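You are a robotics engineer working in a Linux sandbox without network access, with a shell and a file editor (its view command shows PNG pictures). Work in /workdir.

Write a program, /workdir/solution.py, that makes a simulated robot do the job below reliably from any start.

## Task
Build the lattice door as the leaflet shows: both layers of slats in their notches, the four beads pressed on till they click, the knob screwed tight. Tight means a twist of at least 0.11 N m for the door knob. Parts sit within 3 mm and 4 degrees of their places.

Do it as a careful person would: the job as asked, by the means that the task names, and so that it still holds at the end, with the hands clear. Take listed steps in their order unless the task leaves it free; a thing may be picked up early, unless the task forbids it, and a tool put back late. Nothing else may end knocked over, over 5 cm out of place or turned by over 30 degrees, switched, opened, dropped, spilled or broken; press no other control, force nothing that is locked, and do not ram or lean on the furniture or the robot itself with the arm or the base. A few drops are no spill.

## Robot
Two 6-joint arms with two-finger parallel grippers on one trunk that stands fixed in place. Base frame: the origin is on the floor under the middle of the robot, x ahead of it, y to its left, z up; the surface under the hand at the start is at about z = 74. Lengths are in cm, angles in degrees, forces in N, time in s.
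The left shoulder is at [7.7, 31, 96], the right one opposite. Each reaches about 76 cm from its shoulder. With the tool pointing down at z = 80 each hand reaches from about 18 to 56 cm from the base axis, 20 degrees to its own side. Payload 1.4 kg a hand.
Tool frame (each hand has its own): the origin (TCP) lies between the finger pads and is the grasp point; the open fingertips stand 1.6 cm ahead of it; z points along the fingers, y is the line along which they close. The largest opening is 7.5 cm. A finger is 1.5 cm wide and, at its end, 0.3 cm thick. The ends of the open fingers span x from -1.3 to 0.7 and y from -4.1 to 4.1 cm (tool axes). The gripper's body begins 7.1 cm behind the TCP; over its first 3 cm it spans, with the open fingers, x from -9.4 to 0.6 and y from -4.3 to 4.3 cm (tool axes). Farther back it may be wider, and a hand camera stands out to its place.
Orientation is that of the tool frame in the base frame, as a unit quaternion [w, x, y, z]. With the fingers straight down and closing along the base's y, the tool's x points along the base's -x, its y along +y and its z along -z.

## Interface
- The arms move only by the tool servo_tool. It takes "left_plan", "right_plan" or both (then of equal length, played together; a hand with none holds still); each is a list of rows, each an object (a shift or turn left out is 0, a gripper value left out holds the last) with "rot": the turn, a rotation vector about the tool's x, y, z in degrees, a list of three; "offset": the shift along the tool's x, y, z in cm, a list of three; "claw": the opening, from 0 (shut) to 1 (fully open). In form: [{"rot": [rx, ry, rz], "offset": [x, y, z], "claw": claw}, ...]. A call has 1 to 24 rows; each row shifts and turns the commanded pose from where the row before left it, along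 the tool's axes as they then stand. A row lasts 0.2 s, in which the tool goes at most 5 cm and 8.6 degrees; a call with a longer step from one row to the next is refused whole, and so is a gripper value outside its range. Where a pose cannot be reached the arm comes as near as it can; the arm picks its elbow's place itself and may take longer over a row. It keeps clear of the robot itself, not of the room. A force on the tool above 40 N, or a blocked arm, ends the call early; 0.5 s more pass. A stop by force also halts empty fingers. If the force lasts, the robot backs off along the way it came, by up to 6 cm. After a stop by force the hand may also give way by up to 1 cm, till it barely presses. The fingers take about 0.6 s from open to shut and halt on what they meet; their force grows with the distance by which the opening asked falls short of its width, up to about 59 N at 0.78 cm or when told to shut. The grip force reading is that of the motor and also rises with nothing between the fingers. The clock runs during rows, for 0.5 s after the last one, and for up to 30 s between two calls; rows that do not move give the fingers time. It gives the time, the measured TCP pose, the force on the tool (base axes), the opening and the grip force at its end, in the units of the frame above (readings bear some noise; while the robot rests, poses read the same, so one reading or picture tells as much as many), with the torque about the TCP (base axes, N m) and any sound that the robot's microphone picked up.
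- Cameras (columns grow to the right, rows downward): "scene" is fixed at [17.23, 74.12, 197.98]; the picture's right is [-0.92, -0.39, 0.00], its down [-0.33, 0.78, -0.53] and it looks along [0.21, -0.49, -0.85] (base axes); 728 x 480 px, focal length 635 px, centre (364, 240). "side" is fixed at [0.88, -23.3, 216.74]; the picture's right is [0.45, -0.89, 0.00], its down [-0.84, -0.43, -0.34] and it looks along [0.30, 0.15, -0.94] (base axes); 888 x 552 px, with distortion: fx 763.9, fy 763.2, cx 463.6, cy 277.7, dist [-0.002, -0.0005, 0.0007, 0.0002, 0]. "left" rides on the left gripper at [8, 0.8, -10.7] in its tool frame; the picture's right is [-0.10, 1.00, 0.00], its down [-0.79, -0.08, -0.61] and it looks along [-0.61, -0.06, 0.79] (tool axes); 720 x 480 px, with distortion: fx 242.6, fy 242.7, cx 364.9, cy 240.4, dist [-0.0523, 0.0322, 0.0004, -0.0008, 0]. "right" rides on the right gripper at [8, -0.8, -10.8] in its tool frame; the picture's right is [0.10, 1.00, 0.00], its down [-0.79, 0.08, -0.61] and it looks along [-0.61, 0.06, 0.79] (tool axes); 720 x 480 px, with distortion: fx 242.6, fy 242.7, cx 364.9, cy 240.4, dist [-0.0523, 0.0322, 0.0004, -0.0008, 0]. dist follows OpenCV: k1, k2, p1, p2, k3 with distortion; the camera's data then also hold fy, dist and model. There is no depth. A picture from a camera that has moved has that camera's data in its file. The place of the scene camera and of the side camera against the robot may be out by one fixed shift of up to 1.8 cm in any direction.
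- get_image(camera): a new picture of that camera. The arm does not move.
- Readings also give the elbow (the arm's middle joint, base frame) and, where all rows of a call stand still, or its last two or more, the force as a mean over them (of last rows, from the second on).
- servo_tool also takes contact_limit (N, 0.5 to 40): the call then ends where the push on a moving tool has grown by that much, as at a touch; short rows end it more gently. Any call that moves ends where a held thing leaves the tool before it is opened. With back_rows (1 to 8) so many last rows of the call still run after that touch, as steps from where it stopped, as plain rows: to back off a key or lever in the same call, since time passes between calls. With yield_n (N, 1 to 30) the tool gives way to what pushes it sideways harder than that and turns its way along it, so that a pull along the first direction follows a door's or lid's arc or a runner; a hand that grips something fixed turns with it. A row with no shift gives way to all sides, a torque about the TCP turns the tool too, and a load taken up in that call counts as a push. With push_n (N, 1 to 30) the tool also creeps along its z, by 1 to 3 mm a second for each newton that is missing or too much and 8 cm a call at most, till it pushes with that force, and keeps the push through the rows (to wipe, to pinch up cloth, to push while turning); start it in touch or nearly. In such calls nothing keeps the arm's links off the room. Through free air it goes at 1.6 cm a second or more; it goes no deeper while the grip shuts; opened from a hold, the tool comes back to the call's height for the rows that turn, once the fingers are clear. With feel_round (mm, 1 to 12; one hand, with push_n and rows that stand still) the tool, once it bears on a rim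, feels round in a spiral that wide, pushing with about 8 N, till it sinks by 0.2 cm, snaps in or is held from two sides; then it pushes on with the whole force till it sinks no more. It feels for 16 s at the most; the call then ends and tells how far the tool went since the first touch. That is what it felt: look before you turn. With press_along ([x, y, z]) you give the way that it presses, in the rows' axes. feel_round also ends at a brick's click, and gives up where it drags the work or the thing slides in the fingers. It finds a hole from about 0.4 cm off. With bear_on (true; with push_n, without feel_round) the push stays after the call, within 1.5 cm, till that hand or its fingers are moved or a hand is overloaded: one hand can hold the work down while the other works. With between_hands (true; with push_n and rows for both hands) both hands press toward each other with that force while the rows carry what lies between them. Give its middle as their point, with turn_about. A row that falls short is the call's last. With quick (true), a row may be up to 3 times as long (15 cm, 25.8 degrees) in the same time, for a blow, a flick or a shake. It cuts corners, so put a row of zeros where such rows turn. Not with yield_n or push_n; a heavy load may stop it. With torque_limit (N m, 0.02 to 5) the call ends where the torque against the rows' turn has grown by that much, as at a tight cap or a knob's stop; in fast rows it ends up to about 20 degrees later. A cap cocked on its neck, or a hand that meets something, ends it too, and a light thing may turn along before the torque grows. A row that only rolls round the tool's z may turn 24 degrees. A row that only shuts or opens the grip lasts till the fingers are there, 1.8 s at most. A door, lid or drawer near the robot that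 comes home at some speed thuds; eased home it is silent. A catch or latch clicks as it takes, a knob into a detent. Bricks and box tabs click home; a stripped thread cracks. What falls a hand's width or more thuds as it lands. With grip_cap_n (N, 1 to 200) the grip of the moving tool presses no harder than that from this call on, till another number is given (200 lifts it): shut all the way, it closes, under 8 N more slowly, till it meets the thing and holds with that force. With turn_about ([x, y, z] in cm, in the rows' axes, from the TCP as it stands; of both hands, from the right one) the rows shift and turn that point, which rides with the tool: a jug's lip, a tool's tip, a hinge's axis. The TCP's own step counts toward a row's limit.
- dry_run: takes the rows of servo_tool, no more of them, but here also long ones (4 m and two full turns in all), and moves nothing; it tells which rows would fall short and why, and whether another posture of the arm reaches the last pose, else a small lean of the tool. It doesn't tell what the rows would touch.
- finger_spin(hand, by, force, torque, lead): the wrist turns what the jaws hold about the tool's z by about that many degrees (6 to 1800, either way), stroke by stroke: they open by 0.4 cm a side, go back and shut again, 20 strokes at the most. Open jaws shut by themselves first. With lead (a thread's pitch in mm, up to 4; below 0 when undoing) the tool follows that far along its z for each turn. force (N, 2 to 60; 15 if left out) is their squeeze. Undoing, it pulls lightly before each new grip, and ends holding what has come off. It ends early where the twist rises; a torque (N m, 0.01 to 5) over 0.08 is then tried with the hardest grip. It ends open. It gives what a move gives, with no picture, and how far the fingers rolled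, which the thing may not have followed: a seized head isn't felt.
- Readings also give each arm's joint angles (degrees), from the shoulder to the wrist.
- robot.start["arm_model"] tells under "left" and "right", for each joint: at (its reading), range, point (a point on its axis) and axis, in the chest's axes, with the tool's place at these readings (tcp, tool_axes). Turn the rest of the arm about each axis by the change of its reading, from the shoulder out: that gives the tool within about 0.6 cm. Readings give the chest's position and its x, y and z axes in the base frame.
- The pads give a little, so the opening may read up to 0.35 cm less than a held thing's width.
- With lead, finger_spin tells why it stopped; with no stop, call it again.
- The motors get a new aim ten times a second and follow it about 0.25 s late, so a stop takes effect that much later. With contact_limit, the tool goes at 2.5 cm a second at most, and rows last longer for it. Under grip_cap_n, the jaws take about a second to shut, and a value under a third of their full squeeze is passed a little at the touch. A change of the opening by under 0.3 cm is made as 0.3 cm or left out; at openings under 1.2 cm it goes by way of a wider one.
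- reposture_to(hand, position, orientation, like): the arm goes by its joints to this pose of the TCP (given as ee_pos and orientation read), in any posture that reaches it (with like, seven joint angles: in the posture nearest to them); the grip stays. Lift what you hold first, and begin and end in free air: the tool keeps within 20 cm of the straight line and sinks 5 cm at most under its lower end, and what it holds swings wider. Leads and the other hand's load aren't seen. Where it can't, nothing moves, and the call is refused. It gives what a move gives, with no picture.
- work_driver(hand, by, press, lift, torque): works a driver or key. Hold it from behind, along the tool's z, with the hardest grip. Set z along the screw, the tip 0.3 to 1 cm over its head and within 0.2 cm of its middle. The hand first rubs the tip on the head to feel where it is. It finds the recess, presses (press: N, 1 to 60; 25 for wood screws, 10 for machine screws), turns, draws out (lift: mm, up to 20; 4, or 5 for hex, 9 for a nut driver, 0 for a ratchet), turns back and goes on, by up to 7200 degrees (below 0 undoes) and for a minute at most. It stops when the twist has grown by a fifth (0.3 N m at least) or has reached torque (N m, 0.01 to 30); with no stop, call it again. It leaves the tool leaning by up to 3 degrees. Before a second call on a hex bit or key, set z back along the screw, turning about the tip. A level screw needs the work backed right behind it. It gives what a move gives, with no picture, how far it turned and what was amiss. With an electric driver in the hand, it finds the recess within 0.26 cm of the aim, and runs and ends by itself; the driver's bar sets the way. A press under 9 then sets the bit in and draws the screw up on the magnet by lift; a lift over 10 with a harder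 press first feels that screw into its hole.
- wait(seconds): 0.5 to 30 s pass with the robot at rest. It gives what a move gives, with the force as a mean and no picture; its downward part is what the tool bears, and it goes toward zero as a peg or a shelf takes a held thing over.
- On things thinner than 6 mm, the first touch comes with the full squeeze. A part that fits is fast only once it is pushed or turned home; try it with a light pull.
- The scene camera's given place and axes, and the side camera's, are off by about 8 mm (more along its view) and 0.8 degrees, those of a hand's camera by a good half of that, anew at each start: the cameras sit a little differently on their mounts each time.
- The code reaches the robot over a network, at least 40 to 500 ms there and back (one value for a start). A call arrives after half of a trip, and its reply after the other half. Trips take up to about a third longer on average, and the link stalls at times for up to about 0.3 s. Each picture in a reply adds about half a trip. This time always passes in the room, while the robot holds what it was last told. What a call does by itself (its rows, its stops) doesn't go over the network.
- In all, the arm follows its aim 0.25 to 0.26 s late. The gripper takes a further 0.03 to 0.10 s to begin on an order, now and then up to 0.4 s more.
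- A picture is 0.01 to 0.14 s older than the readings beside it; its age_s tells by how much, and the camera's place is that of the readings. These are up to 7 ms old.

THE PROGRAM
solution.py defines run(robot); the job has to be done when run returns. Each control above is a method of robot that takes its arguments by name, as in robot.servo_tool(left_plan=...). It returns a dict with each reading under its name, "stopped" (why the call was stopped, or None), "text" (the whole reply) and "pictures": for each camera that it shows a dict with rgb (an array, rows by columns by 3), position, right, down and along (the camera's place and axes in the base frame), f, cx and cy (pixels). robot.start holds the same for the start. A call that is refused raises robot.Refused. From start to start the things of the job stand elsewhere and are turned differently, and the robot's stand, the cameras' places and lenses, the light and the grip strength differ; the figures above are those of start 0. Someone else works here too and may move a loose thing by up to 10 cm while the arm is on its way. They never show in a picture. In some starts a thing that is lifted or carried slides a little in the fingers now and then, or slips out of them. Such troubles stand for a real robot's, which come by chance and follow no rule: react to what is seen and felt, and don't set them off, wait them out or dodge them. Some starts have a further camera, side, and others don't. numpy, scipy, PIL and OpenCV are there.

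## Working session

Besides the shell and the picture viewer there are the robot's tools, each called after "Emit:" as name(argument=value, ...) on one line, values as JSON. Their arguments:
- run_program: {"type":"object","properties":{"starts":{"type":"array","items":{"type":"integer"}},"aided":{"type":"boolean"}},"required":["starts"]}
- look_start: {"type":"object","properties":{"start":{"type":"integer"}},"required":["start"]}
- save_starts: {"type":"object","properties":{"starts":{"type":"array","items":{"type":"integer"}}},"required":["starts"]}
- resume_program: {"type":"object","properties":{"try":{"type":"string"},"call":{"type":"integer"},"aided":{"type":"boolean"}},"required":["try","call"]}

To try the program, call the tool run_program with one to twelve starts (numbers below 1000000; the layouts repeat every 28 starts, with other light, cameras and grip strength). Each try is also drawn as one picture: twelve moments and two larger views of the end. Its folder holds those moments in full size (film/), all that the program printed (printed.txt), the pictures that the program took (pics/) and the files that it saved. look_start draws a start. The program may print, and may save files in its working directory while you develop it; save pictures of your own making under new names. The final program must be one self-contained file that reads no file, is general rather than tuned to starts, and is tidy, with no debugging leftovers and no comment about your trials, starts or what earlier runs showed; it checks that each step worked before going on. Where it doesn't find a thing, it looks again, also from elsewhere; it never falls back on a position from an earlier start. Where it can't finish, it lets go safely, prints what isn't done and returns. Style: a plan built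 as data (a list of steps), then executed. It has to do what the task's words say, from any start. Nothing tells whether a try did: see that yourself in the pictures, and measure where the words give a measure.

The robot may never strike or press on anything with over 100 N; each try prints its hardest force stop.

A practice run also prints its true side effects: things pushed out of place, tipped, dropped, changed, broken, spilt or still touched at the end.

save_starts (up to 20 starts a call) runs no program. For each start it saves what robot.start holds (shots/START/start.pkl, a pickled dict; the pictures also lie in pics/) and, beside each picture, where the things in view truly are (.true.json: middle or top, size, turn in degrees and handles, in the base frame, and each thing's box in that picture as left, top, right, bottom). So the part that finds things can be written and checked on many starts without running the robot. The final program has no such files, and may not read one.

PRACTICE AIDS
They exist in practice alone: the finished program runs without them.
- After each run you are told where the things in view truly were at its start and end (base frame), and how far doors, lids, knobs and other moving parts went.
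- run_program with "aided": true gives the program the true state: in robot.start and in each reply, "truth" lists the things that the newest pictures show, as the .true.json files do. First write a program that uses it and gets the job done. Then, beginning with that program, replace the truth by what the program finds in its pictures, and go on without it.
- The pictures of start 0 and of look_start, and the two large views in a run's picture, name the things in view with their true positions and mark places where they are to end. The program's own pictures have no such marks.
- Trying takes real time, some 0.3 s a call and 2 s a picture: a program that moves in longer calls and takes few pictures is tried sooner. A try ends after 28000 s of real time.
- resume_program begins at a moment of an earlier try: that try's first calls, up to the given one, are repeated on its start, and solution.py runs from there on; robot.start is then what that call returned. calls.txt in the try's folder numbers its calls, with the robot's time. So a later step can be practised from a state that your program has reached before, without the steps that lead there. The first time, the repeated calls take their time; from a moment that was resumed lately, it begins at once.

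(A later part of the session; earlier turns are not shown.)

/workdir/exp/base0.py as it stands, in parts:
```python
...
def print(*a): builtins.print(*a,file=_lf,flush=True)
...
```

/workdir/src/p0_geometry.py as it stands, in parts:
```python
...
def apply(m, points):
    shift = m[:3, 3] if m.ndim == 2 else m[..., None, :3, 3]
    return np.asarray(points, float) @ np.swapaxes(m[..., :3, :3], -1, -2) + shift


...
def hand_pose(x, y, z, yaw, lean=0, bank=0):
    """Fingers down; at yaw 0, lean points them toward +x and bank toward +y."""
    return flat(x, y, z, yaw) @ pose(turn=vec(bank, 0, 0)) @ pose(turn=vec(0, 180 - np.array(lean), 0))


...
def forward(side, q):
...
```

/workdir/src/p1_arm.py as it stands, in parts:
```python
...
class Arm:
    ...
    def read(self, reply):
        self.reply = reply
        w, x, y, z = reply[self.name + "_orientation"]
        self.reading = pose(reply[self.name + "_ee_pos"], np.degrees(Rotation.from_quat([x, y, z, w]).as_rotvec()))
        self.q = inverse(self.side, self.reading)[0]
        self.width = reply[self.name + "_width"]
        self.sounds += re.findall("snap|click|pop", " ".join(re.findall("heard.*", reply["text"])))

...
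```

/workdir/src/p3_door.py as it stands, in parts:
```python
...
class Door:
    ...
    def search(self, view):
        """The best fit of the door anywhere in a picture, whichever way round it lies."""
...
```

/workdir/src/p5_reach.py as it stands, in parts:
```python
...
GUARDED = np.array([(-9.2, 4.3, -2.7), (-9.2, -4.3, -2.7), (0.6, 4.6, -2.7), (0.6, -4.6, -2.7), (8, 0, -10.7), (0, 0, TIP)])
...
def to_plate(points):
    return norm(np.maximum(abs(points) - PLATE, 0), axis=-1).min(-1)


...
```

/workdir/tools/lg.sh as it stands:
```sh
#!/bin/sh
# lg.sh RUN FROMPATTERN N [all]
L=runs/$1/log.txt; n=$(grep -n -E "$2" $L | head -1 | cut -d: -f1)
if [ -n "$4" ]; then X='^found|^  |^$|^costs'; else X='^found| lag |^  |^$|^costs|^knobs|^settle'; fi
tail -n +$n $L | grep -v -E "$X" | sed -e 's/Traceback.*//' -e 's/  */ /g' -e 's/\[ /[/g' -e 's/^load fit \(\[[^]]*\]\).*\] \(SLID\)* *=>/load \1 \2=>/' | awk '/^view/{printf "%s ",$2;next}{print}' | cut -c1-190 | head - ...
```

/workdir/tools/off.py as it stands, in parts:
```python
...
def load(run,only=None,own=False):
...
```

```bash
cd /workdir; grep -n -E "TROUBLE|robot's body|out of reach" runs/030_start31/log.txt | cut -c1-420 | head -20; cat exp/e7.py | head -60; cat tools/x1.py; cat tools/off.py
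```

```text
927:TROUBLE press on one short bead Traceback (most recent call last):
1026:left t 1099 at [28.11 37.98 82.42] lag [ 0.96 -0.11 -0.16] [1.28 0.41 1.43] w 3.50 left hand out of reach, approached as far as the arm can: row 15 (row 15: the arm would meet the robot's body; short by 0.7 cm and 2.0 degrees) | stops so far: 3
1029:left t 1100 at [28.09 37.93 82.39] lag [ 1.23 -0.31  5.31] [1.38 0.43 1.54] w 3.50 left hand out of reach, approached as far as the arm can: row 1 (row 1: the arm would meet the robot's body; short by 1.7 cm and 0.0 degrees) | stops so far: 3
1030:left t 1101 at [28.09 37.94 82.39] lag [ 1.23 -0.31  6.81] [1.38 0.44 1.53] w 3.50 left hand out of reach, approached as far as the arm can: row 1 (row 1: the arm would meet the robot's body; short by 0.7 cm and 0.0 degrees) | stops so far: 3
1034:TROUBLE screw the knob tight 2, in screw_knob
1084:left t 1149 at [27.16 38.25 83.13] lag [0.17 0.28 0.56] [1.11 1.8  1.16] w 3.50 left hand out of reach, approached as far as the arm can: row 12 (row 12: the arm would meet the robot's body; short by 0.7 cm and 2.0 degrees) | stops so far: 3
1087:left t 1150 at [27.16 38.25 83.13] lag [0.15 0.04 6.06] [0.91 1.85 0.92] w 3.50 left hand out of reach, approached as far as the arm can: row 1 (row 1: the arm would meet the robot's body; short by 1.8 cm and 0.0 degrees) | stops so far: 3
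1088:left t 1151 at [27.16 38.25 83.13] lag [0.15 0.03 7.57] [0.91 1.86 0.92] w 3.50 left hand out of reach, approached as far as the arm can: row 1 (row 1: the arm would meet the robot's body; short by 0.7 cm and 0.0 degrees) | stops so far: 3
1092:TROUBLE screw the knob tight 2, in screw_knob
1111:left t 1162 at [ 28.75  45.34 102.82] lag [0.75 0.25 7.83] [0.97 0.29 0.6 ] w 7.49 left hand out of reach, approached as far as the arm can: row 12 (row 12: joint 4 at its end (1 is at the shoulder); short by 0.4 cm and 1.0 degrees) | stops so far: 3
1142:left t 1199 at [27.15 38.3  83.24] lag [0.1  0.35 0.68] [1.06 1.61 1.01] w 3.50 left hand out of reach, approached as far as the arm can: row 12 (row 12: the arm would meet the robot's body; short by 0.6 cm and 2.0 degrees) | stops so far: 3
1145:left t 1200 at [27.14 38.3  83.24] lag [0.16 0.12 6.18] [0.75 1.67 0.66] w 3.50 left hand out of reach, approached as far as the arm can: row 1 (row 1: the arm would meet the robot's body; short by 1.9 cm and 0.0 degrees) | stops so far: 3
1146:left t 1201 at [27.14 38.3  83.24] lag [0.15 0.12 7.68] [0.75 1.67 0.66] w 3.50 left hand out of reach, approached as far as the arm can: row 1 (row 1: the arm would meet the robot's body; short by 0.7 cm and 0.0 degrees) | stops so far: 3
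1150:TROUBLE screw the knob tight 2, in screw_knob
1201:left t 1250 at [27.12 38.33 83.21] lag [0.09 0.31 0.65] [1.03 1.57 1.12] w 3.50 left hand out of reach, approached as far as the arm can: row 12 (row 12: the arm would meet the robot's body; short by 0.6 cm and 2.0 degrees) | stops so far: 3
1204:left t 1252 at [27.12 38.33 83.2 ] lag [0.12 0.12 6.14] [1.11 1.59 1.22] w 3.50 left hand out of reach, approached as far as the arm can: row 1 (row 1: the arm would meet the robot's body; short by 1.9 cm and 0.0 degrees) | stops so far: 3
1205:left t 1252 at [27.12 38.33 83.2 ] lag [0.11 0.11 7.64] [1.11 1.59 1.22] w 3.50 left hand out of reach, approached as far as the arm can: row 1 (row 1: the arm would meet the robot's body; short by 0.7 cm and 0.0 degrees) | stops so far: 3
1209:TROUBLE screw the knob tight 2, in screw_knob
1259:left t 1302 at [27.06 38.2  83.24] lag [0.1  0.23 0.68] [1.09 1.53 1.31] w 3.50 left hand out of reach, approached as far as the arm can: row 12 (row 12: the arm would meet the robot's body; short by 0.7 cm and 2.0 degrees) | stops so far: 3
1262:left t 1302 at [27.03 38.2  83.23] lag [0.05 0.02 6.16] [0.72 1.72 0.97] w 3.50 left hand out of reach, approached as far as the arm can: row 1 (row 1: the arm would meet the robot's body; short by 1.8 cm and 0.0 degrees) | stops so far: 3
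def run(robot):
    a=Arm(robot,'left');b=Arm(robot,'right')
    b.follow([hand_pose(28,-45,95,-20)])
    out=[]
    for y in(-5,5,15,22,30,38,46,55):
        a.follow([hand_pose(33,y,90,0)])
        for z in(75.7,84):
            for yaw in(-135,-90,-45,0,45,90,135):
                for lean in(-20,0,25):
                    xs=np.arange(32,9,-1.)
                    G=[hand_pose(x,y,z,yaw,lean) for x in xs];aim=a.aim;rows=[]
                    for g in G:
                        t=twist(inv(aim)@g);rows.append(dict(offset=t[:3].tolist(),rot=t[3:].tolist()));aim=g
                    try: r=robot.dry_run(left_plan=rows)['text']
                    except Exception as e: r='REF '+str(e)
                    out.append(((y,z,yaw,lean),r))
    pickle.dump(out,open('out.pkl','wb'))
exec(open('tools/off.py').read())
def trace(*a):pass
KINDS={k.name:k for k in SLATS+BEADS}
def layout(s):
    T={}
    for f in glob.glob(f'/workdir/shots/{s}/pics/*.true.json'):
        for t in json.load(open(f))['things']: T[(t['name'],tuple(t['centre']))]=t
    T=list(T.values());door=Door();table=Table.__new__(Table);table.parts=[]
    for t in T:
        if t['name']=='door frame': door.pose=flat(*t['centre'][:2],74,t['yaw'])@pose((-.35,0,0))
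        elif t['name'] in KINDS: table.parts.append(Part(KINDS[t['name']],flat(*t['centre'][:2],74,t['yaw']+90*(t['size'][0]<t['size'][1]))))
        elif 'knob' in t['name']: table.parts.append(Part(LYING_KNOB if t['centre'][2]<75.4 else KNOB,flat(*t['centre'][:2],74,t['yaw'])))
    table.top=np.ones(MAP_POINTS.shape[:2],bool);table.to_edge=np.full(table.top.shape,50.);table.to_tall=table.to_edge.copy()
    return door,table
arms=[FakeArm('left'),FakeArm('right')]
if __name__=='__main__':
  for s in range(28):
    door,table=layout(s);ch=Chooser(arms,Reach(door,table))
    for p in table.parts:
        tools=grasps(p.kind)[0];o=p.pose@symmetries(p.kind)
        c=min(ch.taking(a,p.kind,o,tools,ch.others(p)).min() for a in arms)
        if not np.isfinite(c):
            far=np.full(table.top.shape,50.)
            c2=min(ch.taking(a,p.kind,o,tools,far).min() for a in arms)
            side=1 if p.pose[1,3]>0 else -1
            ends=apply(p.pose,spine(p.kind));r=norm((ends-shoulder(side))[:,:2],axis=1)
            print(s,p.kind.name,p.pose[:2,3],'r %.1f..%.1f'%(r.min(),r.max()),'rel %.0f'%wrap(yaw_of(p.pose)-azimuth_of(side,p.pose[:3,3]),180),'crowded' if np.isfinite(c2) else '','door',door.pose[:2,3],'gap %.1f'%ch.others(p)[footprint(p.solid)].min(), len(table.parts))
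import glob,pickle,json,sys,time
for f in sorted(glob.glob('/workdir/src/p*.py')): exec(compile(open(f).read(),f,'exec'))
np.set_printoptions(precision=2,suppress=True,linewidth=220)
def trace(*a):print(*[('%.2f'%x if isinstance(x,float) else x) for x in a])
def keep(v):pass
class FakeArm(Arm):
    def __init__(s,name):
        s.name=name;s.side=1 if name=='left' else -1;s.errors=USUAL_ERRORS;s.held=None
class U(pickle.Unpickler):
    def find_class(s,m,n):
        if m in('<run_path>','__main__'):return globals()[n]
        return super().find_class(m,n)
def load(run,only=None,own=False):
    arms={h:FakeArm(h) for h in('left','right')}
    files=sorted([f for f in glob.glob(run+'/pics/*.png') if not f.split('/')[-1].startswith('000')],key=lambda f:int(f.split('/')[-1].split('_')[0]))
    n=sum(1 for l in open(run+'/log.txt') if l.startswith('view '));files=files[-n:]
    out=[];f=open(run+'/views.pkl','rb')
    for p in files:
        try:d=U(f).load()
        except EOFError:break
        if only and d['number'] not in only: continue
        v=View.__new__(View);v.__dict__.update(d);v.rgb=cv2.imread(p)[...,::-1].copy();v.file=p
        if own: v.arm=FakeArm(d['name']);v.arm.errors=d['errors']
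        else: v.arm=arms[d['name']]
        out.append(v)
    return list(arms.values()),out
def things(n): return json.load(open(f'/workdir/shots/{n%28}/pics/000_scene.true.json'))['things']
def true_door(n):
    t=things(n)[0];return flat(*t['centre'][:2],74,t['yaw'])@pose((-.35,0,0))
def show(v,sc=2): return cv2.resize(v.rgb[...,::-1],None,fx=sc,fy=sc,interpolation=cv2.INTER_CUBIC)
def dots(im,v,P,col=(255,255,0),sc=2):
    Pc=apply(inv(v.camera),np.reshape(P,(-1,3)))
    for u in v.project(Pc[(Pc[:,2]>.4*norm(Pc,axis=1))]): cv2.circle(im,tuple(((u+.5)*sc*16-8).astype(int)),12,col,-1,cv2.LINE_AA,4)
    return im
def drawfit(im,v,f,sc=2):
    P=apply(f.pose,f.points);dots(im,v,P[f.matched],(255,255,0),sc);return dots(im,v,P[~f.matched],(255,0,255),sc)
```

```bash
cd /workdir; ls runs/*/out.pkl; sed -n 1018,1034p runs/030_start31/log.txt | cut -c1-260; cat > tools/z1.py <<'E'
exec(open('tools/off.py').read())
import re
for f in glob.glob('runs/*/out.pkl'):
    try:
        o=pickle.load(open(f,'rb'));print(f,len(o));print(o[5]);print(o[100])
    except Exception as e: print(f,e)
E
python3 tools/z1.py | cut -c1-900
```

```text
runs/011_start15/out.pkl
left t 1094 at [50.95  2.9  82.12] lag [-0.13  0.08 -0.59] [0.2  0.69 0.04] w 0.00 stops so far: 3
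left t 1095 at [50.95  2.9  82.12] lag [-0.13  0.08 -0.59] [0.2  0.69 0.04] w 0.00 stops so far: 3
TRUTH short bead [-0.12  0.08  0.  ] yaw 0.00 tilt 0 z [76.6, 77.6] frame [41.9, 1.8, 75.8] 4.00
CHECKPOINT 15 call 656 t 1095.30
stud costs [0.49 0.5  0.5  0.51 0.52 0.53 0.54 0.54 0.55 0.57 0.57 0.58 0.59 0.59 0.6  0.63 0.65 0.67 0.68 0.7  0.72 0.73 0.75 0.77 0.79 0.82 0.88]
CHECKPOINT 16 call 656 t 1095.30
costs [49.28]
===== knob [-12.8   0. ] lying knob [27.9  39.11] 11.77 left [ 1.24 -0.    1.59 -0.   42.   -0.  ] SPOT knob [37. 35.] -90.00
left t 1099 at [28.11 37.98 82.42] lag [ 0.96 -0.11 -0.16] [1.28 0.41 1.43] w 3.50 left hand out of reach, approached as far as the arm can: row 15 (row 15: the arm would meet the robot's body; short by 0.7 cm and 2.0 degrees) | stops so far: 3
view 139 left
knob fit lying knob [ 0.08 -0.31  0.15] contrast 1.67 [5158, 7283, 7281, 6186, 6203, 6192, 7282]
left t 1100 at [28.09 37.93 82.39] lag [ 1.23 -0.31  5.31] [1.38 0.43 1.54] w 3.50 left hand out of reach, approached as far as the arm can: row 1 (row 1: the arm would meet the robot's body; short by 1.7 cm and 0.0 degrees) | stops so far: 3
left t 1101 at [28.09 37.94 82.39] lag [ 1.23 -0.31  6.81] [1.38 0.44 1.53] w 3.50 left hand out of reach, approached as far as the arm can: row 1 (row 1: the arm would meet the robot's body; short by 0.7 cm and 0.0 degrees) | stops so far: 3
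left t 1103 at [28.13 37.95 82.11] lag [ 1.27 -0.3   7.34] [1.42 0.34 1.52] w 3.50 stops so far: 3
left t 1104 at [28.08 37.96 82.07] lag [ 1.22 -0.29  7.3 ] [1.42 0.34 1.52] w 0.00 stops so far: 3
left t 1105 at [28.03 37.94 82.03] lag [ 1.17 -0.31  7.25] [1.42 0.34 1.52] w 3.50 stops so far: 3
TROUBLE screw the knob tight 2, in screw_knob
runs/011_start15/out.pkl 336
((-5, 75.7, -90, 25), "left hand would fall short: row 11, 12, 13, 14, 15, 16, 17, 18, 19, 20, 21, 22, 23 (row 11: the arm would meet the robot's body; short by 0.7 cm and 0.0 degrees; no clear posture reaches the last pose from here)")
((15, 75.7, 90, 0), 'left hand would fall short: row 8, 9, 10, 11, 12, 13, 14, 15, 16, 17, 18, 19, 20, 21, 22, 23 (row 8: joint 6 at its end (1 is at the shoulder); short by 0.7 cm and 0.0 degrees; no clear posture reaches the last pose from here)')
```

```bash
cd /workdir; cat > tools/z1.py <<'E'
exec(open('tools/off.py').read())
import re
arms,V=load('runs/030_start31',only=[139],own=True);v=V[0]
T=forward(1,v.q);print(v.q,T[:3,3],T[:3,2],apply(T,GUARDED),[to_plate(apply(T,g[None])) for g in GUARDED])
o=pickle.load(open('runs/011_start15/out.pkl','rb'))
rows=[]
for (y,z,yaw,lean),t in o:
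    m=re.search(r"\(row (\d+): the arm would meet the robot's body; short by ([\d.]+)",t)
    if m and int(m[1])>1:
        x=32-(int(m[1])-1)+float(m[2]);T=hand_pose(x,y,z,yaw,lean)
        d=np.array([to_plate(apply(T,g[None])) for g in GUARDED]);cam=apply(T,GUARDED[4])
        rows.append((d.min(),d.argmin(),y,z,yaw,lean,x,*cam,*d))
rows.sort()
for r in rows[:6]+rows[-45:]:print(np.array(r))
print(len(rows),np.percentile([r[0] for r in rows],[10,50,75,90]))
E
python3 tools/z1.py | cut -c1-200
```

```text
[ -7.07 -14.95 162.8   -0.88 116.44  34.64] [28.22 37.95 82.35] [ 0.43  0.5  -0.75] [[28.25 44.65 90.44]
 [34.8  39.08 90.47]
 [23.27 39.23 83.97]
 [30.27 33.27 83.99]
 [19.74 28.   85.1 ]
 [28.91 38.75 81.15]] [np.float64(14.648035267902683), np.float64(20.610567222518277), np.float64(7.879006112928654), np.float64(14.881488166047745), np.float64(4.628191699860731), np.float64(13.50729
[  0.     5.    -5.    75.7    0.   -20.    15.8   11.94  -5.    88.49   9.97   9.97   0.76   0.76   4.99   0.  ]
[  0.     5.     5.    75.7    0.   -20.    15.8   11.94   5.    88.49   9.97   9.97   0.76   0.76   4.99   0.  ]
[  0.     5.    15.    75.7    0.   -20.    15.8   11.94  15.    88.49   9.97   9.97   0.76   0.76   4.99   0.  ]
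[  0.     5.    22.    75.7    0.   -20.    15.8   11.94  22.    88.49   9.97   9.97   0.76   0.76   4.99   0.  ]
[  0.     5.    30.    75.7    0.   -20.    15.8   11.94  30.    88.49   9.97   9.97   0.76   0.76   4.99   0.  ]
[  0.     5.    38.    75.7    0.   -20.    15.8   11.94  38.    88.49   9.97   9.97   0.76   0.76   4.99   0.  ]
[  3.46   3.    15.    84.   -45.     0.    20.4   14.74  20.66  94.7   14.89   9.05   8.46   3.46  11.2    5.  ]
[  3.46   3.    22.    84.   -45.     0.    20.4   14.74  27.66  94.7   14.89   9.05   8.46   3.46  11.2    5.  ]
[  3.46   3.    30.    84.   -45.     0.    20.4   14.74  35.66  94.7   14.89   9.05   8.46   3.46  11.2    5.  ]
[  3.46   3.    38.    84.   -45.     0.    20.4   14.74  43.66  94.7   14.89   9.05   8.46   3.46  11.2    5.  ]
[  3.46   3.    46.    84.   -45.     0.    20.4   14.74  51.66  94.7   14.89   9.05  10.47   3.46  13.86   5.59]
[  3.57   3.    46.    84.   -45.   -20.    19.9   17.17  48.73  96.79  14.31   8.23  10.24   3.57  14.39   5.03]
[ 3.59  2.   38.   84.   45.    0.   20.7  15.04 32.34 94.7  10.17 15.19  3.59  8.74 11.2   5.3 ]
[  3.66   2.     5.    84.    45.   -20.    20.1   17.37   2.27  96.79   8.43  14.51   3.66   8.82  13.44   4.31]
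[  3.66   3.     5.    84.   -45.   -20.    20.1   17.37   7.73  96.79  14.51   8.43   8.82   3.66  13.44   4.31]
[  3.69   2.    46.    75.7  135.   -20.    22.6   25.33  43.27  88.49   6.23  12.79   3.69  11.84  11.11   7.88]
[  3.71   2.    46.    84.   135.   -20.    20.7   23.43  43.27  96.79   6.23  12.41   3.71  10.75  15.53   6.07]
[  3.71   2.    38.    84.    90.   -20.    21.8   21.8   34.14  96.79   4.58  11.45   3.71  11.47  14.75   6.4 ]
[  3.71   2.    -5.    84.    45.   -20.    20.2   17.47  -7.73  96.79   8.53  14.61   3.71   8.92  13.45   4.41]
[  3.71   2.    15.    84.    45.   -20.    20.2   17.47  12.27  96.79   8.53  14.61   3.71   8.92  13.45   4.41]
[  3.71   2.    22.    84.    45.   -20.    20.2   17.47  19.27  96.79   8.53  14.61   3.71   8.92  13.45   4.41]
[  3.71   2.    30.    84.    45.   -20.    20.2   17.47  27.27  96.79   8.53  14.61   3.71   8.92  13.45   4.41]
[  3.71   2.    38.    84.    45.   -20.    20.2   17.47  35.27  96.79   9.55  14.61   3.71   8.92  13.45   4.41]
[  3.71   3.    15.    84.   -45.   -20.    20.2   17.47  17.73  96.79  14.61   8.53   8.92   3.71  13.45   4.41]
[  3.71   3.    22.    84.   -45.   -20.    20.2   17.47  24.73  96.79  14.61   8.53   8.92   3.71  13.45   4.41]
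[  3.71   3.    30.    84.   -45.   -20.    20.2   17.47  32.73  96.79  14.61   8.53   8.92   3.71  13.45   4.41]
[  3.71   3.    38.    84.   -45.   -20.    20.2   17.47  40.73  96.79  14.61   8.53   8.92   3.71  13.45   4.41]
[ 3.73  4.   -5.   75.7   0.   25.   30.9  19.13 -5.   82.02 22.7  22.7  13.82 13.82  3.73 16.18]
[ 3.73  4.    5.   75.7   0.   25.   30.9  19.13  5.   82.02 22.7  22.7  13.82 13.82  3.73 16.18]
[ 3.73  4.   15.   75.7   0.   25.   30.9  19.13 15.   82.02 22.7  22.7  13.82 13.82  3.73 16.18]
[ 3.83  4.   22.   75.7   0.   25.   31.   19.23 22.   82.02 22.8  22.8  13.92 13.92  3.83 16.28]
[ 3.83  4.   30.   75.7   0.   25.   31.   19.23 30.   82.02 22.8  22.8  13.92 13.92  3.83 16.28]
[ 3.83  4.   38.   75.7   0.   25.   31.   19.23 38.   82.02 22.8  22.8  13.92 13.92  3.83 16.28]
[  3.91   2.    46.    84.   135.    25.    20.3   28.62  37.68  90.32   8.21  12.96   3.91  10.74  14.88   5.33]
[  3.92   2.    46.    84.   135.     0.    20.5   26.16  40.34  94.7    6.77  12.57   3.92  10.75  15.53   5.68]
[ 4.    2.   38.   84.   45.   25.   22.8  14.48 29.68 90.32 11.95 16.97  4.    9.84  6.82  7.88]
[  4.28   4.    -5.    75.7   45.    25.    28.    19.68 -13.32  82.02  14.65  20.73   8.16  14.66   4.28  13.08]
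[ 4.28  4.    5.   75.7  45.   25.   28.   19.68 -3.32 82.02 14.65 20.73  8.16 14.66  4.28 13.08]
[ 4.28  4.   15.   75.7  45.   25.   28.   19.68  6.68 82.02 14.65 20.73  8.16 14.66  4.28 13.08]
[ 4.28  4.   22.   75.7  45.   25.   28.   19.68 13.68 82.02 14.65 20.73  8.16 14.66  4.28 13.08]
[ 4.28  4.   30.   75.7  45.   25.   28.   19.68 21.68 82.02 14.65 20.73  8.16 14.66  4.28 13.08]
[ 4.28  4.   38.   75.7  45.   25.   28.   19.68 29.68 82.02 14.88 20.73  8.16 14.66  4.28 13.08]
[ 4.28  4.   46.   75.7  45.   25.   28.   19.68 37.68 82.02 18.1  21.22  9.34 14.66  4.28 13.41]
[  4.37   2.    46.    75.7  135.     0.    22.6   28.26  40.34  86.4    5.96  12.61   4.37  12.11  13.18   7.62]
[   4.45    3.     -5.     84.   -135.     25.     21.     29.32    3.32   90.32    7.7     6.84   10.4     4.45   15.5     5.12]
[   4.45    3.      5.     84.   -135.     25.     21.     29.32   13.32   90.32    7.7     6.84   10.4     4.45   15.5     5.12]
[   4.45    3.     15.     84.   -135.     25.     21.     29.32   23.32   90.32    7.7     6.84   10.4     4.45   15.5     5.12]
[  4.55   0.    46.    75.7  135.    25.    22.6   30.92  37.68  82.02   4.55  11.81   5.14  12.51  15.52   7.35]
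[ 4.59  2.   22.   84.    0.   25.   20.8   9.03 22.   90.32 14.33 14.33  4.59  4.59  6.82  6.08]
[ 6.82  4.   30.   84.    0.   25.   25.5  13.73 30.   90.32 18.6  18.6   8.84  8.84  6.82 10.78]
[ 7.6  5.  30.  84.   0.   0.  23.  15.  30.  94.7 17.1 17.1  7.7  7.7 11.2  7.6]
217 [1.6  2.88 3.42 3.73]
```

```bash
cd /workdir; grep -c "out of reach" runs/02[6-9]_*/log.txt runs/030_*/log.txt | grep -v ":0"; grep -h "out of reach" runs/02[6-9]_*/log.txt runs/030_start{28,34,36,38,41,50,52}/log.txt | cut -c1-250 | head; grep -h -o "fell short.\{0,100\}" runs/0[12]*/log.txt | head -3; sh tools/lg.sh 030_start28 '===== upper long' 22
```

```text
runs/030_start31/log.txt:20
===== upper long slat [0. 0.] long slat [55.72 -26.03] 0.68 right [7.41 0. 1.72 -0. 10. -0. ]
66 bar fit 0.93 134 [-0.15 0.08 0.01 0. 0. -0.52]
67 load fit 0.97 [0.05 -0.05 -0.07] gain 0.04
68 load fit 0.89 [-0. 0.03 0.47] gain 0.08
door fit 0.81 659 [-0.13 -0.17 -0.05 -0.22 0.01 0.25]
near end [0.18 -0.03 0.02 0.21 -0.15 1.34]
far on rim [0.26 -0.08 -0.07 0.26 -0.12 0.6 ]
far swayed 2 [0.11 -0.11 0.1 0.11 -0.07 0.12]
outlook 7.02 1.00 0.61 86.46
69 door fit 0.70 628 [0.22 0.02 -0.01 0.05 -0.34 -0.3 ]
outlook 8.61 1.00 0.61 179.79
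70 door fit 0.71 641 [-0.02 0.22 -0.02 0.32 0.05 0.03]
CHECK [(97, 0.3), (100, 0.22)] [0.01 0.07 0.06 0.13]
TRUTH upper long slat [-0.06 -0.01 -0.95] yaw 0.00 tilt 0 z [74.8, 75.7] frame [44.6, -4.3, 75.8] -96.00
TROUBLE lay one upper long slat 
<run_path>.Trouble: the upper long slat does not lie in its notches
71 72 73 74 75 76 77 78 79 80 81 82 door search 0.91 1025 [44.82 -4.06 73.88] -95.32
knob fit lying knob [-0.29 -0.01 316.43] contrast 1.58 [1129, 1402, 1310, 1308, 1307, 1403, 1399]
===== upper long slat [0. 0.] long slat [54.55 -24.67] 0.66 right [7.41 0. 1.72 -0. 10. -0. ]
83 bar fit 0.93 150 [-0.11 0.31 -0.01 0. -0.02 0.29]
84 load fit 0.95 [0.05 -0.04 0.09] gain 0.04
85 load fit 0.90 [-0.01 0.04 0.6 ] gain 0.02
```

```bash
cd /workdir; n=$(grep -n "TROUBLE press" runs/030_start31/log.txt | head -1 | cut -d: -f1); head -$n runs/030_start31/log.txt | tail -120 | grep -v -E ' lag |^view|^settle' | cut -c1-200 | tail -48
```

```text
far on rim [ 0.17  0.1  -0.11  0.18  0.06  0.45]
far swayed 2 [ 0.01 -0.02  0.11  0.01 -0.05  0.2 ]
door fit 0.82 750 [ 0.1  -0.05 -0.08  0.21 -0.31  0.14]
press 3 [ 0.15 -0.13 -0.38 -0.06  0.09 -0.3 ] [1.8, 2.5, 7.0] []
press 12 [ 0.22 -0.09 -0.21 -0.06  0.09 -0.3 ] [-0.9, 1.0, 11.6] ['snap']
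TRUTH short bead [ 0.1  -0.02  0.  ] yaw 0.00 tilt 0 z [76.6, 77.6] frame [41.9, 1.8, 75.8] 5.00
CHECKPOINT 14 call 524 t 870.30
costs [2.75]
===== short bead [10. -0.] short bead [55.55 51.31] 2.50 left [ 2.16  0.    1.72 -0.   25.   -0.  ]
bar fit 0.92 181 [-0.17  0.04  0.04  0.    0.01 -0.07]
load fit 0.85 [0.02 0.09 0.36] gain -0.08
load fit 0.85 [ 0.03  0.02 -0.02] gain 0.01
door fit 0.84 649 [ 0.08 -0.1   0.09 -0.06 -0.13 -0.44]
near pin 0.00 0.00 [ 0.04 -0.    0.01  0.06  0.06  0.86]
far on rim [ 0.18  0.   -0.13  0.19 -0.03  0.39]
far swayed 2 [-0.05  0.08 -0.04 -0.05  0.14  0.15]
door fit 0.71 452 [-0.1  -0.06  0.08  0.02  0.04  0.22]
press 3 [ 0.15  0.16 -0.47 -0.13  0.97  0.08] [-1.1, -0.9, 5.0] []
press 12 [ 0.38  0.07 -0.23 -0.21  1.22 -0.04] [0.8, -1.6, 12.7] []
press 16 [ 0.47  0.14 -0.12 -0.18  1.33 -0.05] [1.0, -0.3, 17.8] []
press 20 [ 0.62  0.07 -0.06 -0.11  1.55  0.05] [0.0, 0.5, 21.8] []
press 24 [ 0.95  0.09  0.07 -0.15  2.4   0.01] [-0.4, 0.1, 24.0] []
press 28 [ 1.35  0.1   0.5  -0.16  2.76  0.13] [0.8, -1.1, 27.3] []
press 32 [ 0.01  0.2  -0.44 -0.34  0.2  -0.01] [-1.1, 1.1, 2.8] []
door fit 0.75 551 [ 0.01  0.23  0.05  0.22 -0.04  0.35]
press 3 [-0.02 -0.34 -0.48  0.24  0.44 -0.27] [6.6, 3.9, 5.4] []
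press 12 [ 0.21 -0.28 -0.33  0.5   0.77 -0.29] [0.6, 0.2, 13.9] []
press 16 [ 0.34 -0.27 -0.29  0.55  1.01 -0.3 ] [0.0, -0.5, 17.7] []
press 20 [ 0.68 -0.28 -0.23  0.63  1.53 -0.39] [0.5, -0.8, 21.0] []
press 24 [ 0.87 -0.33 -0.13  0.67  2.25 -0.36] [-0.5, -0.7, 25.5] []
press 28 [-0.25 -0.29 -0.4   0.67 -0.15 -0.14] [1.4, 1.3, 2.2] []
door fit 0.72 568 [ 0.13 -0.03  0.08  0.01  0.02 -0.31]
press 3 [ 0.18 -0.04 -0.34  0.22  0.57 -0.01] [-1.1, 1.4, 5.5] []
press 12 [ 0.31 -0.08 -0.13  0.13  0.7   0.  ] [1.0, -0.4, 14.9] []
press 16 [ 0.37 -0.04 -0.07  0.03  0.85 -0.12] [-1.9, 0.6, 17.1] []
press 20 [ 0.42 -0.02  0.01  0.05  0.96 -0.12] [-1.6, 0.5, 21.0] []
press 24 [ 0.73 -0.02  0.17  0.03  1.42 -0.11] [0.1, 0.4, 24.1] []
press 28 [ 0.92 -0.01  0.38  0.1   1.76 -0.14] [2.8, -1.2, 28.1] []
press 32 [ 0.02 -0.18 -0.33  0.11  0.12 -0.12] [0.9, -1.0, 2.7] []
TROUBLE press on one short bead Traceback (most recent call last):
```

```bash
cd /workdir; cat tools/y1.py; n=$(grep -n "TROUBLE press" runs/030_start31/log.txt | head -1 | cut -d: -f1); head -$n runs/030_start31/log.txt | grep -E "^view" | tail -5; tail -n +$n runs/030_start31/log.txt | grep -v -E ' lag |^view|^settle|^found|^  ' | cut -c1-200 | head -22; python3 tools/y1.py 030_start28:69 030_start28:70 030_start28:86 030_start28:87
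```

```text
exec(open('tools/off.py').read())
ims=[]
for a in sys.argv[1:]:
    run,n=a.split(':');arms,V=load('runs/'+run,only=[int(n)],own=True);ims.append(V[0].rgb[...,::-1])
while len(ims)%2:ims.append(ims[0]*0)
cv2.imwrite('v/a.png',np.vstack([np.hstack(ims[i:i+2]) for i in range(0,len(ims),2)]))
view 118 left
view 119 left
view 120 left
view 121 right
view 122 left
TROUBLE press on one short bead Traceback (most recent call last):
<run_path>.Trouble: the short bead does not click

door search 0.86 1046 [41.64  1.83 73.95] 4.41
knobs [(13.3, array([28.04, 39.16]))]
knob fit lying knob [ -0.14  -0.05 233.25] contrast 1.68 [1330, 1895, 1885, 1894, 2154, 2154, 2151]
costs [2.67]
===== short bead [10. -0.] short bead [39.77 39.93] 2.43 left [ 2.16  0.    1.72 -0.   25.   -0.  ]
bar fit 1.00 170 [-0.02 -0.15  0.01  0.   -0.01  0.03]
load fit 0.94 [-0.12  0.01 -0.09] gain -0.03
load fit 0.84 [ 0.02  0.   -0.04] gain 0.01
door fit 0.85 659 [-0.1  -0.13  0.09 -0.05 -0.07 -0.17]
near pin 0.00 0.00 [0.1  0.04 0.04 0.12 0.01 0.83]
far on rim [ 0.25 -0.02 -0.14  0.26 -0.08  0.24]
far swayed 2 [-0.01  0.05 -0.02 -0.01  0.05  0.11]
door fit 0.71 455 [0.01 0.09 0.07 0.09 0.09 0.1 ]
press 3 [ 0.01  0.07 -0.42 -0.1   0.53  0.12] [0.9, -0.5, 6.3] []
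press 12 [ 0.24 -0.03 -0.2  -0.08  0.66  0.08] [-0.5, 1.5, 13.9] []
press 16 [ 0.35  0.04 -0.12 -0.11  1.01  0.09] [-2.1, 0.4, 16.5] []
press 20 [ 0.48  0.04 -0.01 -0.08  1.12  0.09] [-0.8, 0.5, 20.7] ['snap']
TRUTH short bead [-0.12  0.08  0.  ] yaw 0.00 tilt 0 z [76.6, 77.6] frame [41.9, 1.8, 75.8] 4.00
CHECKPOINT 15 call 656 t 1095.30
```

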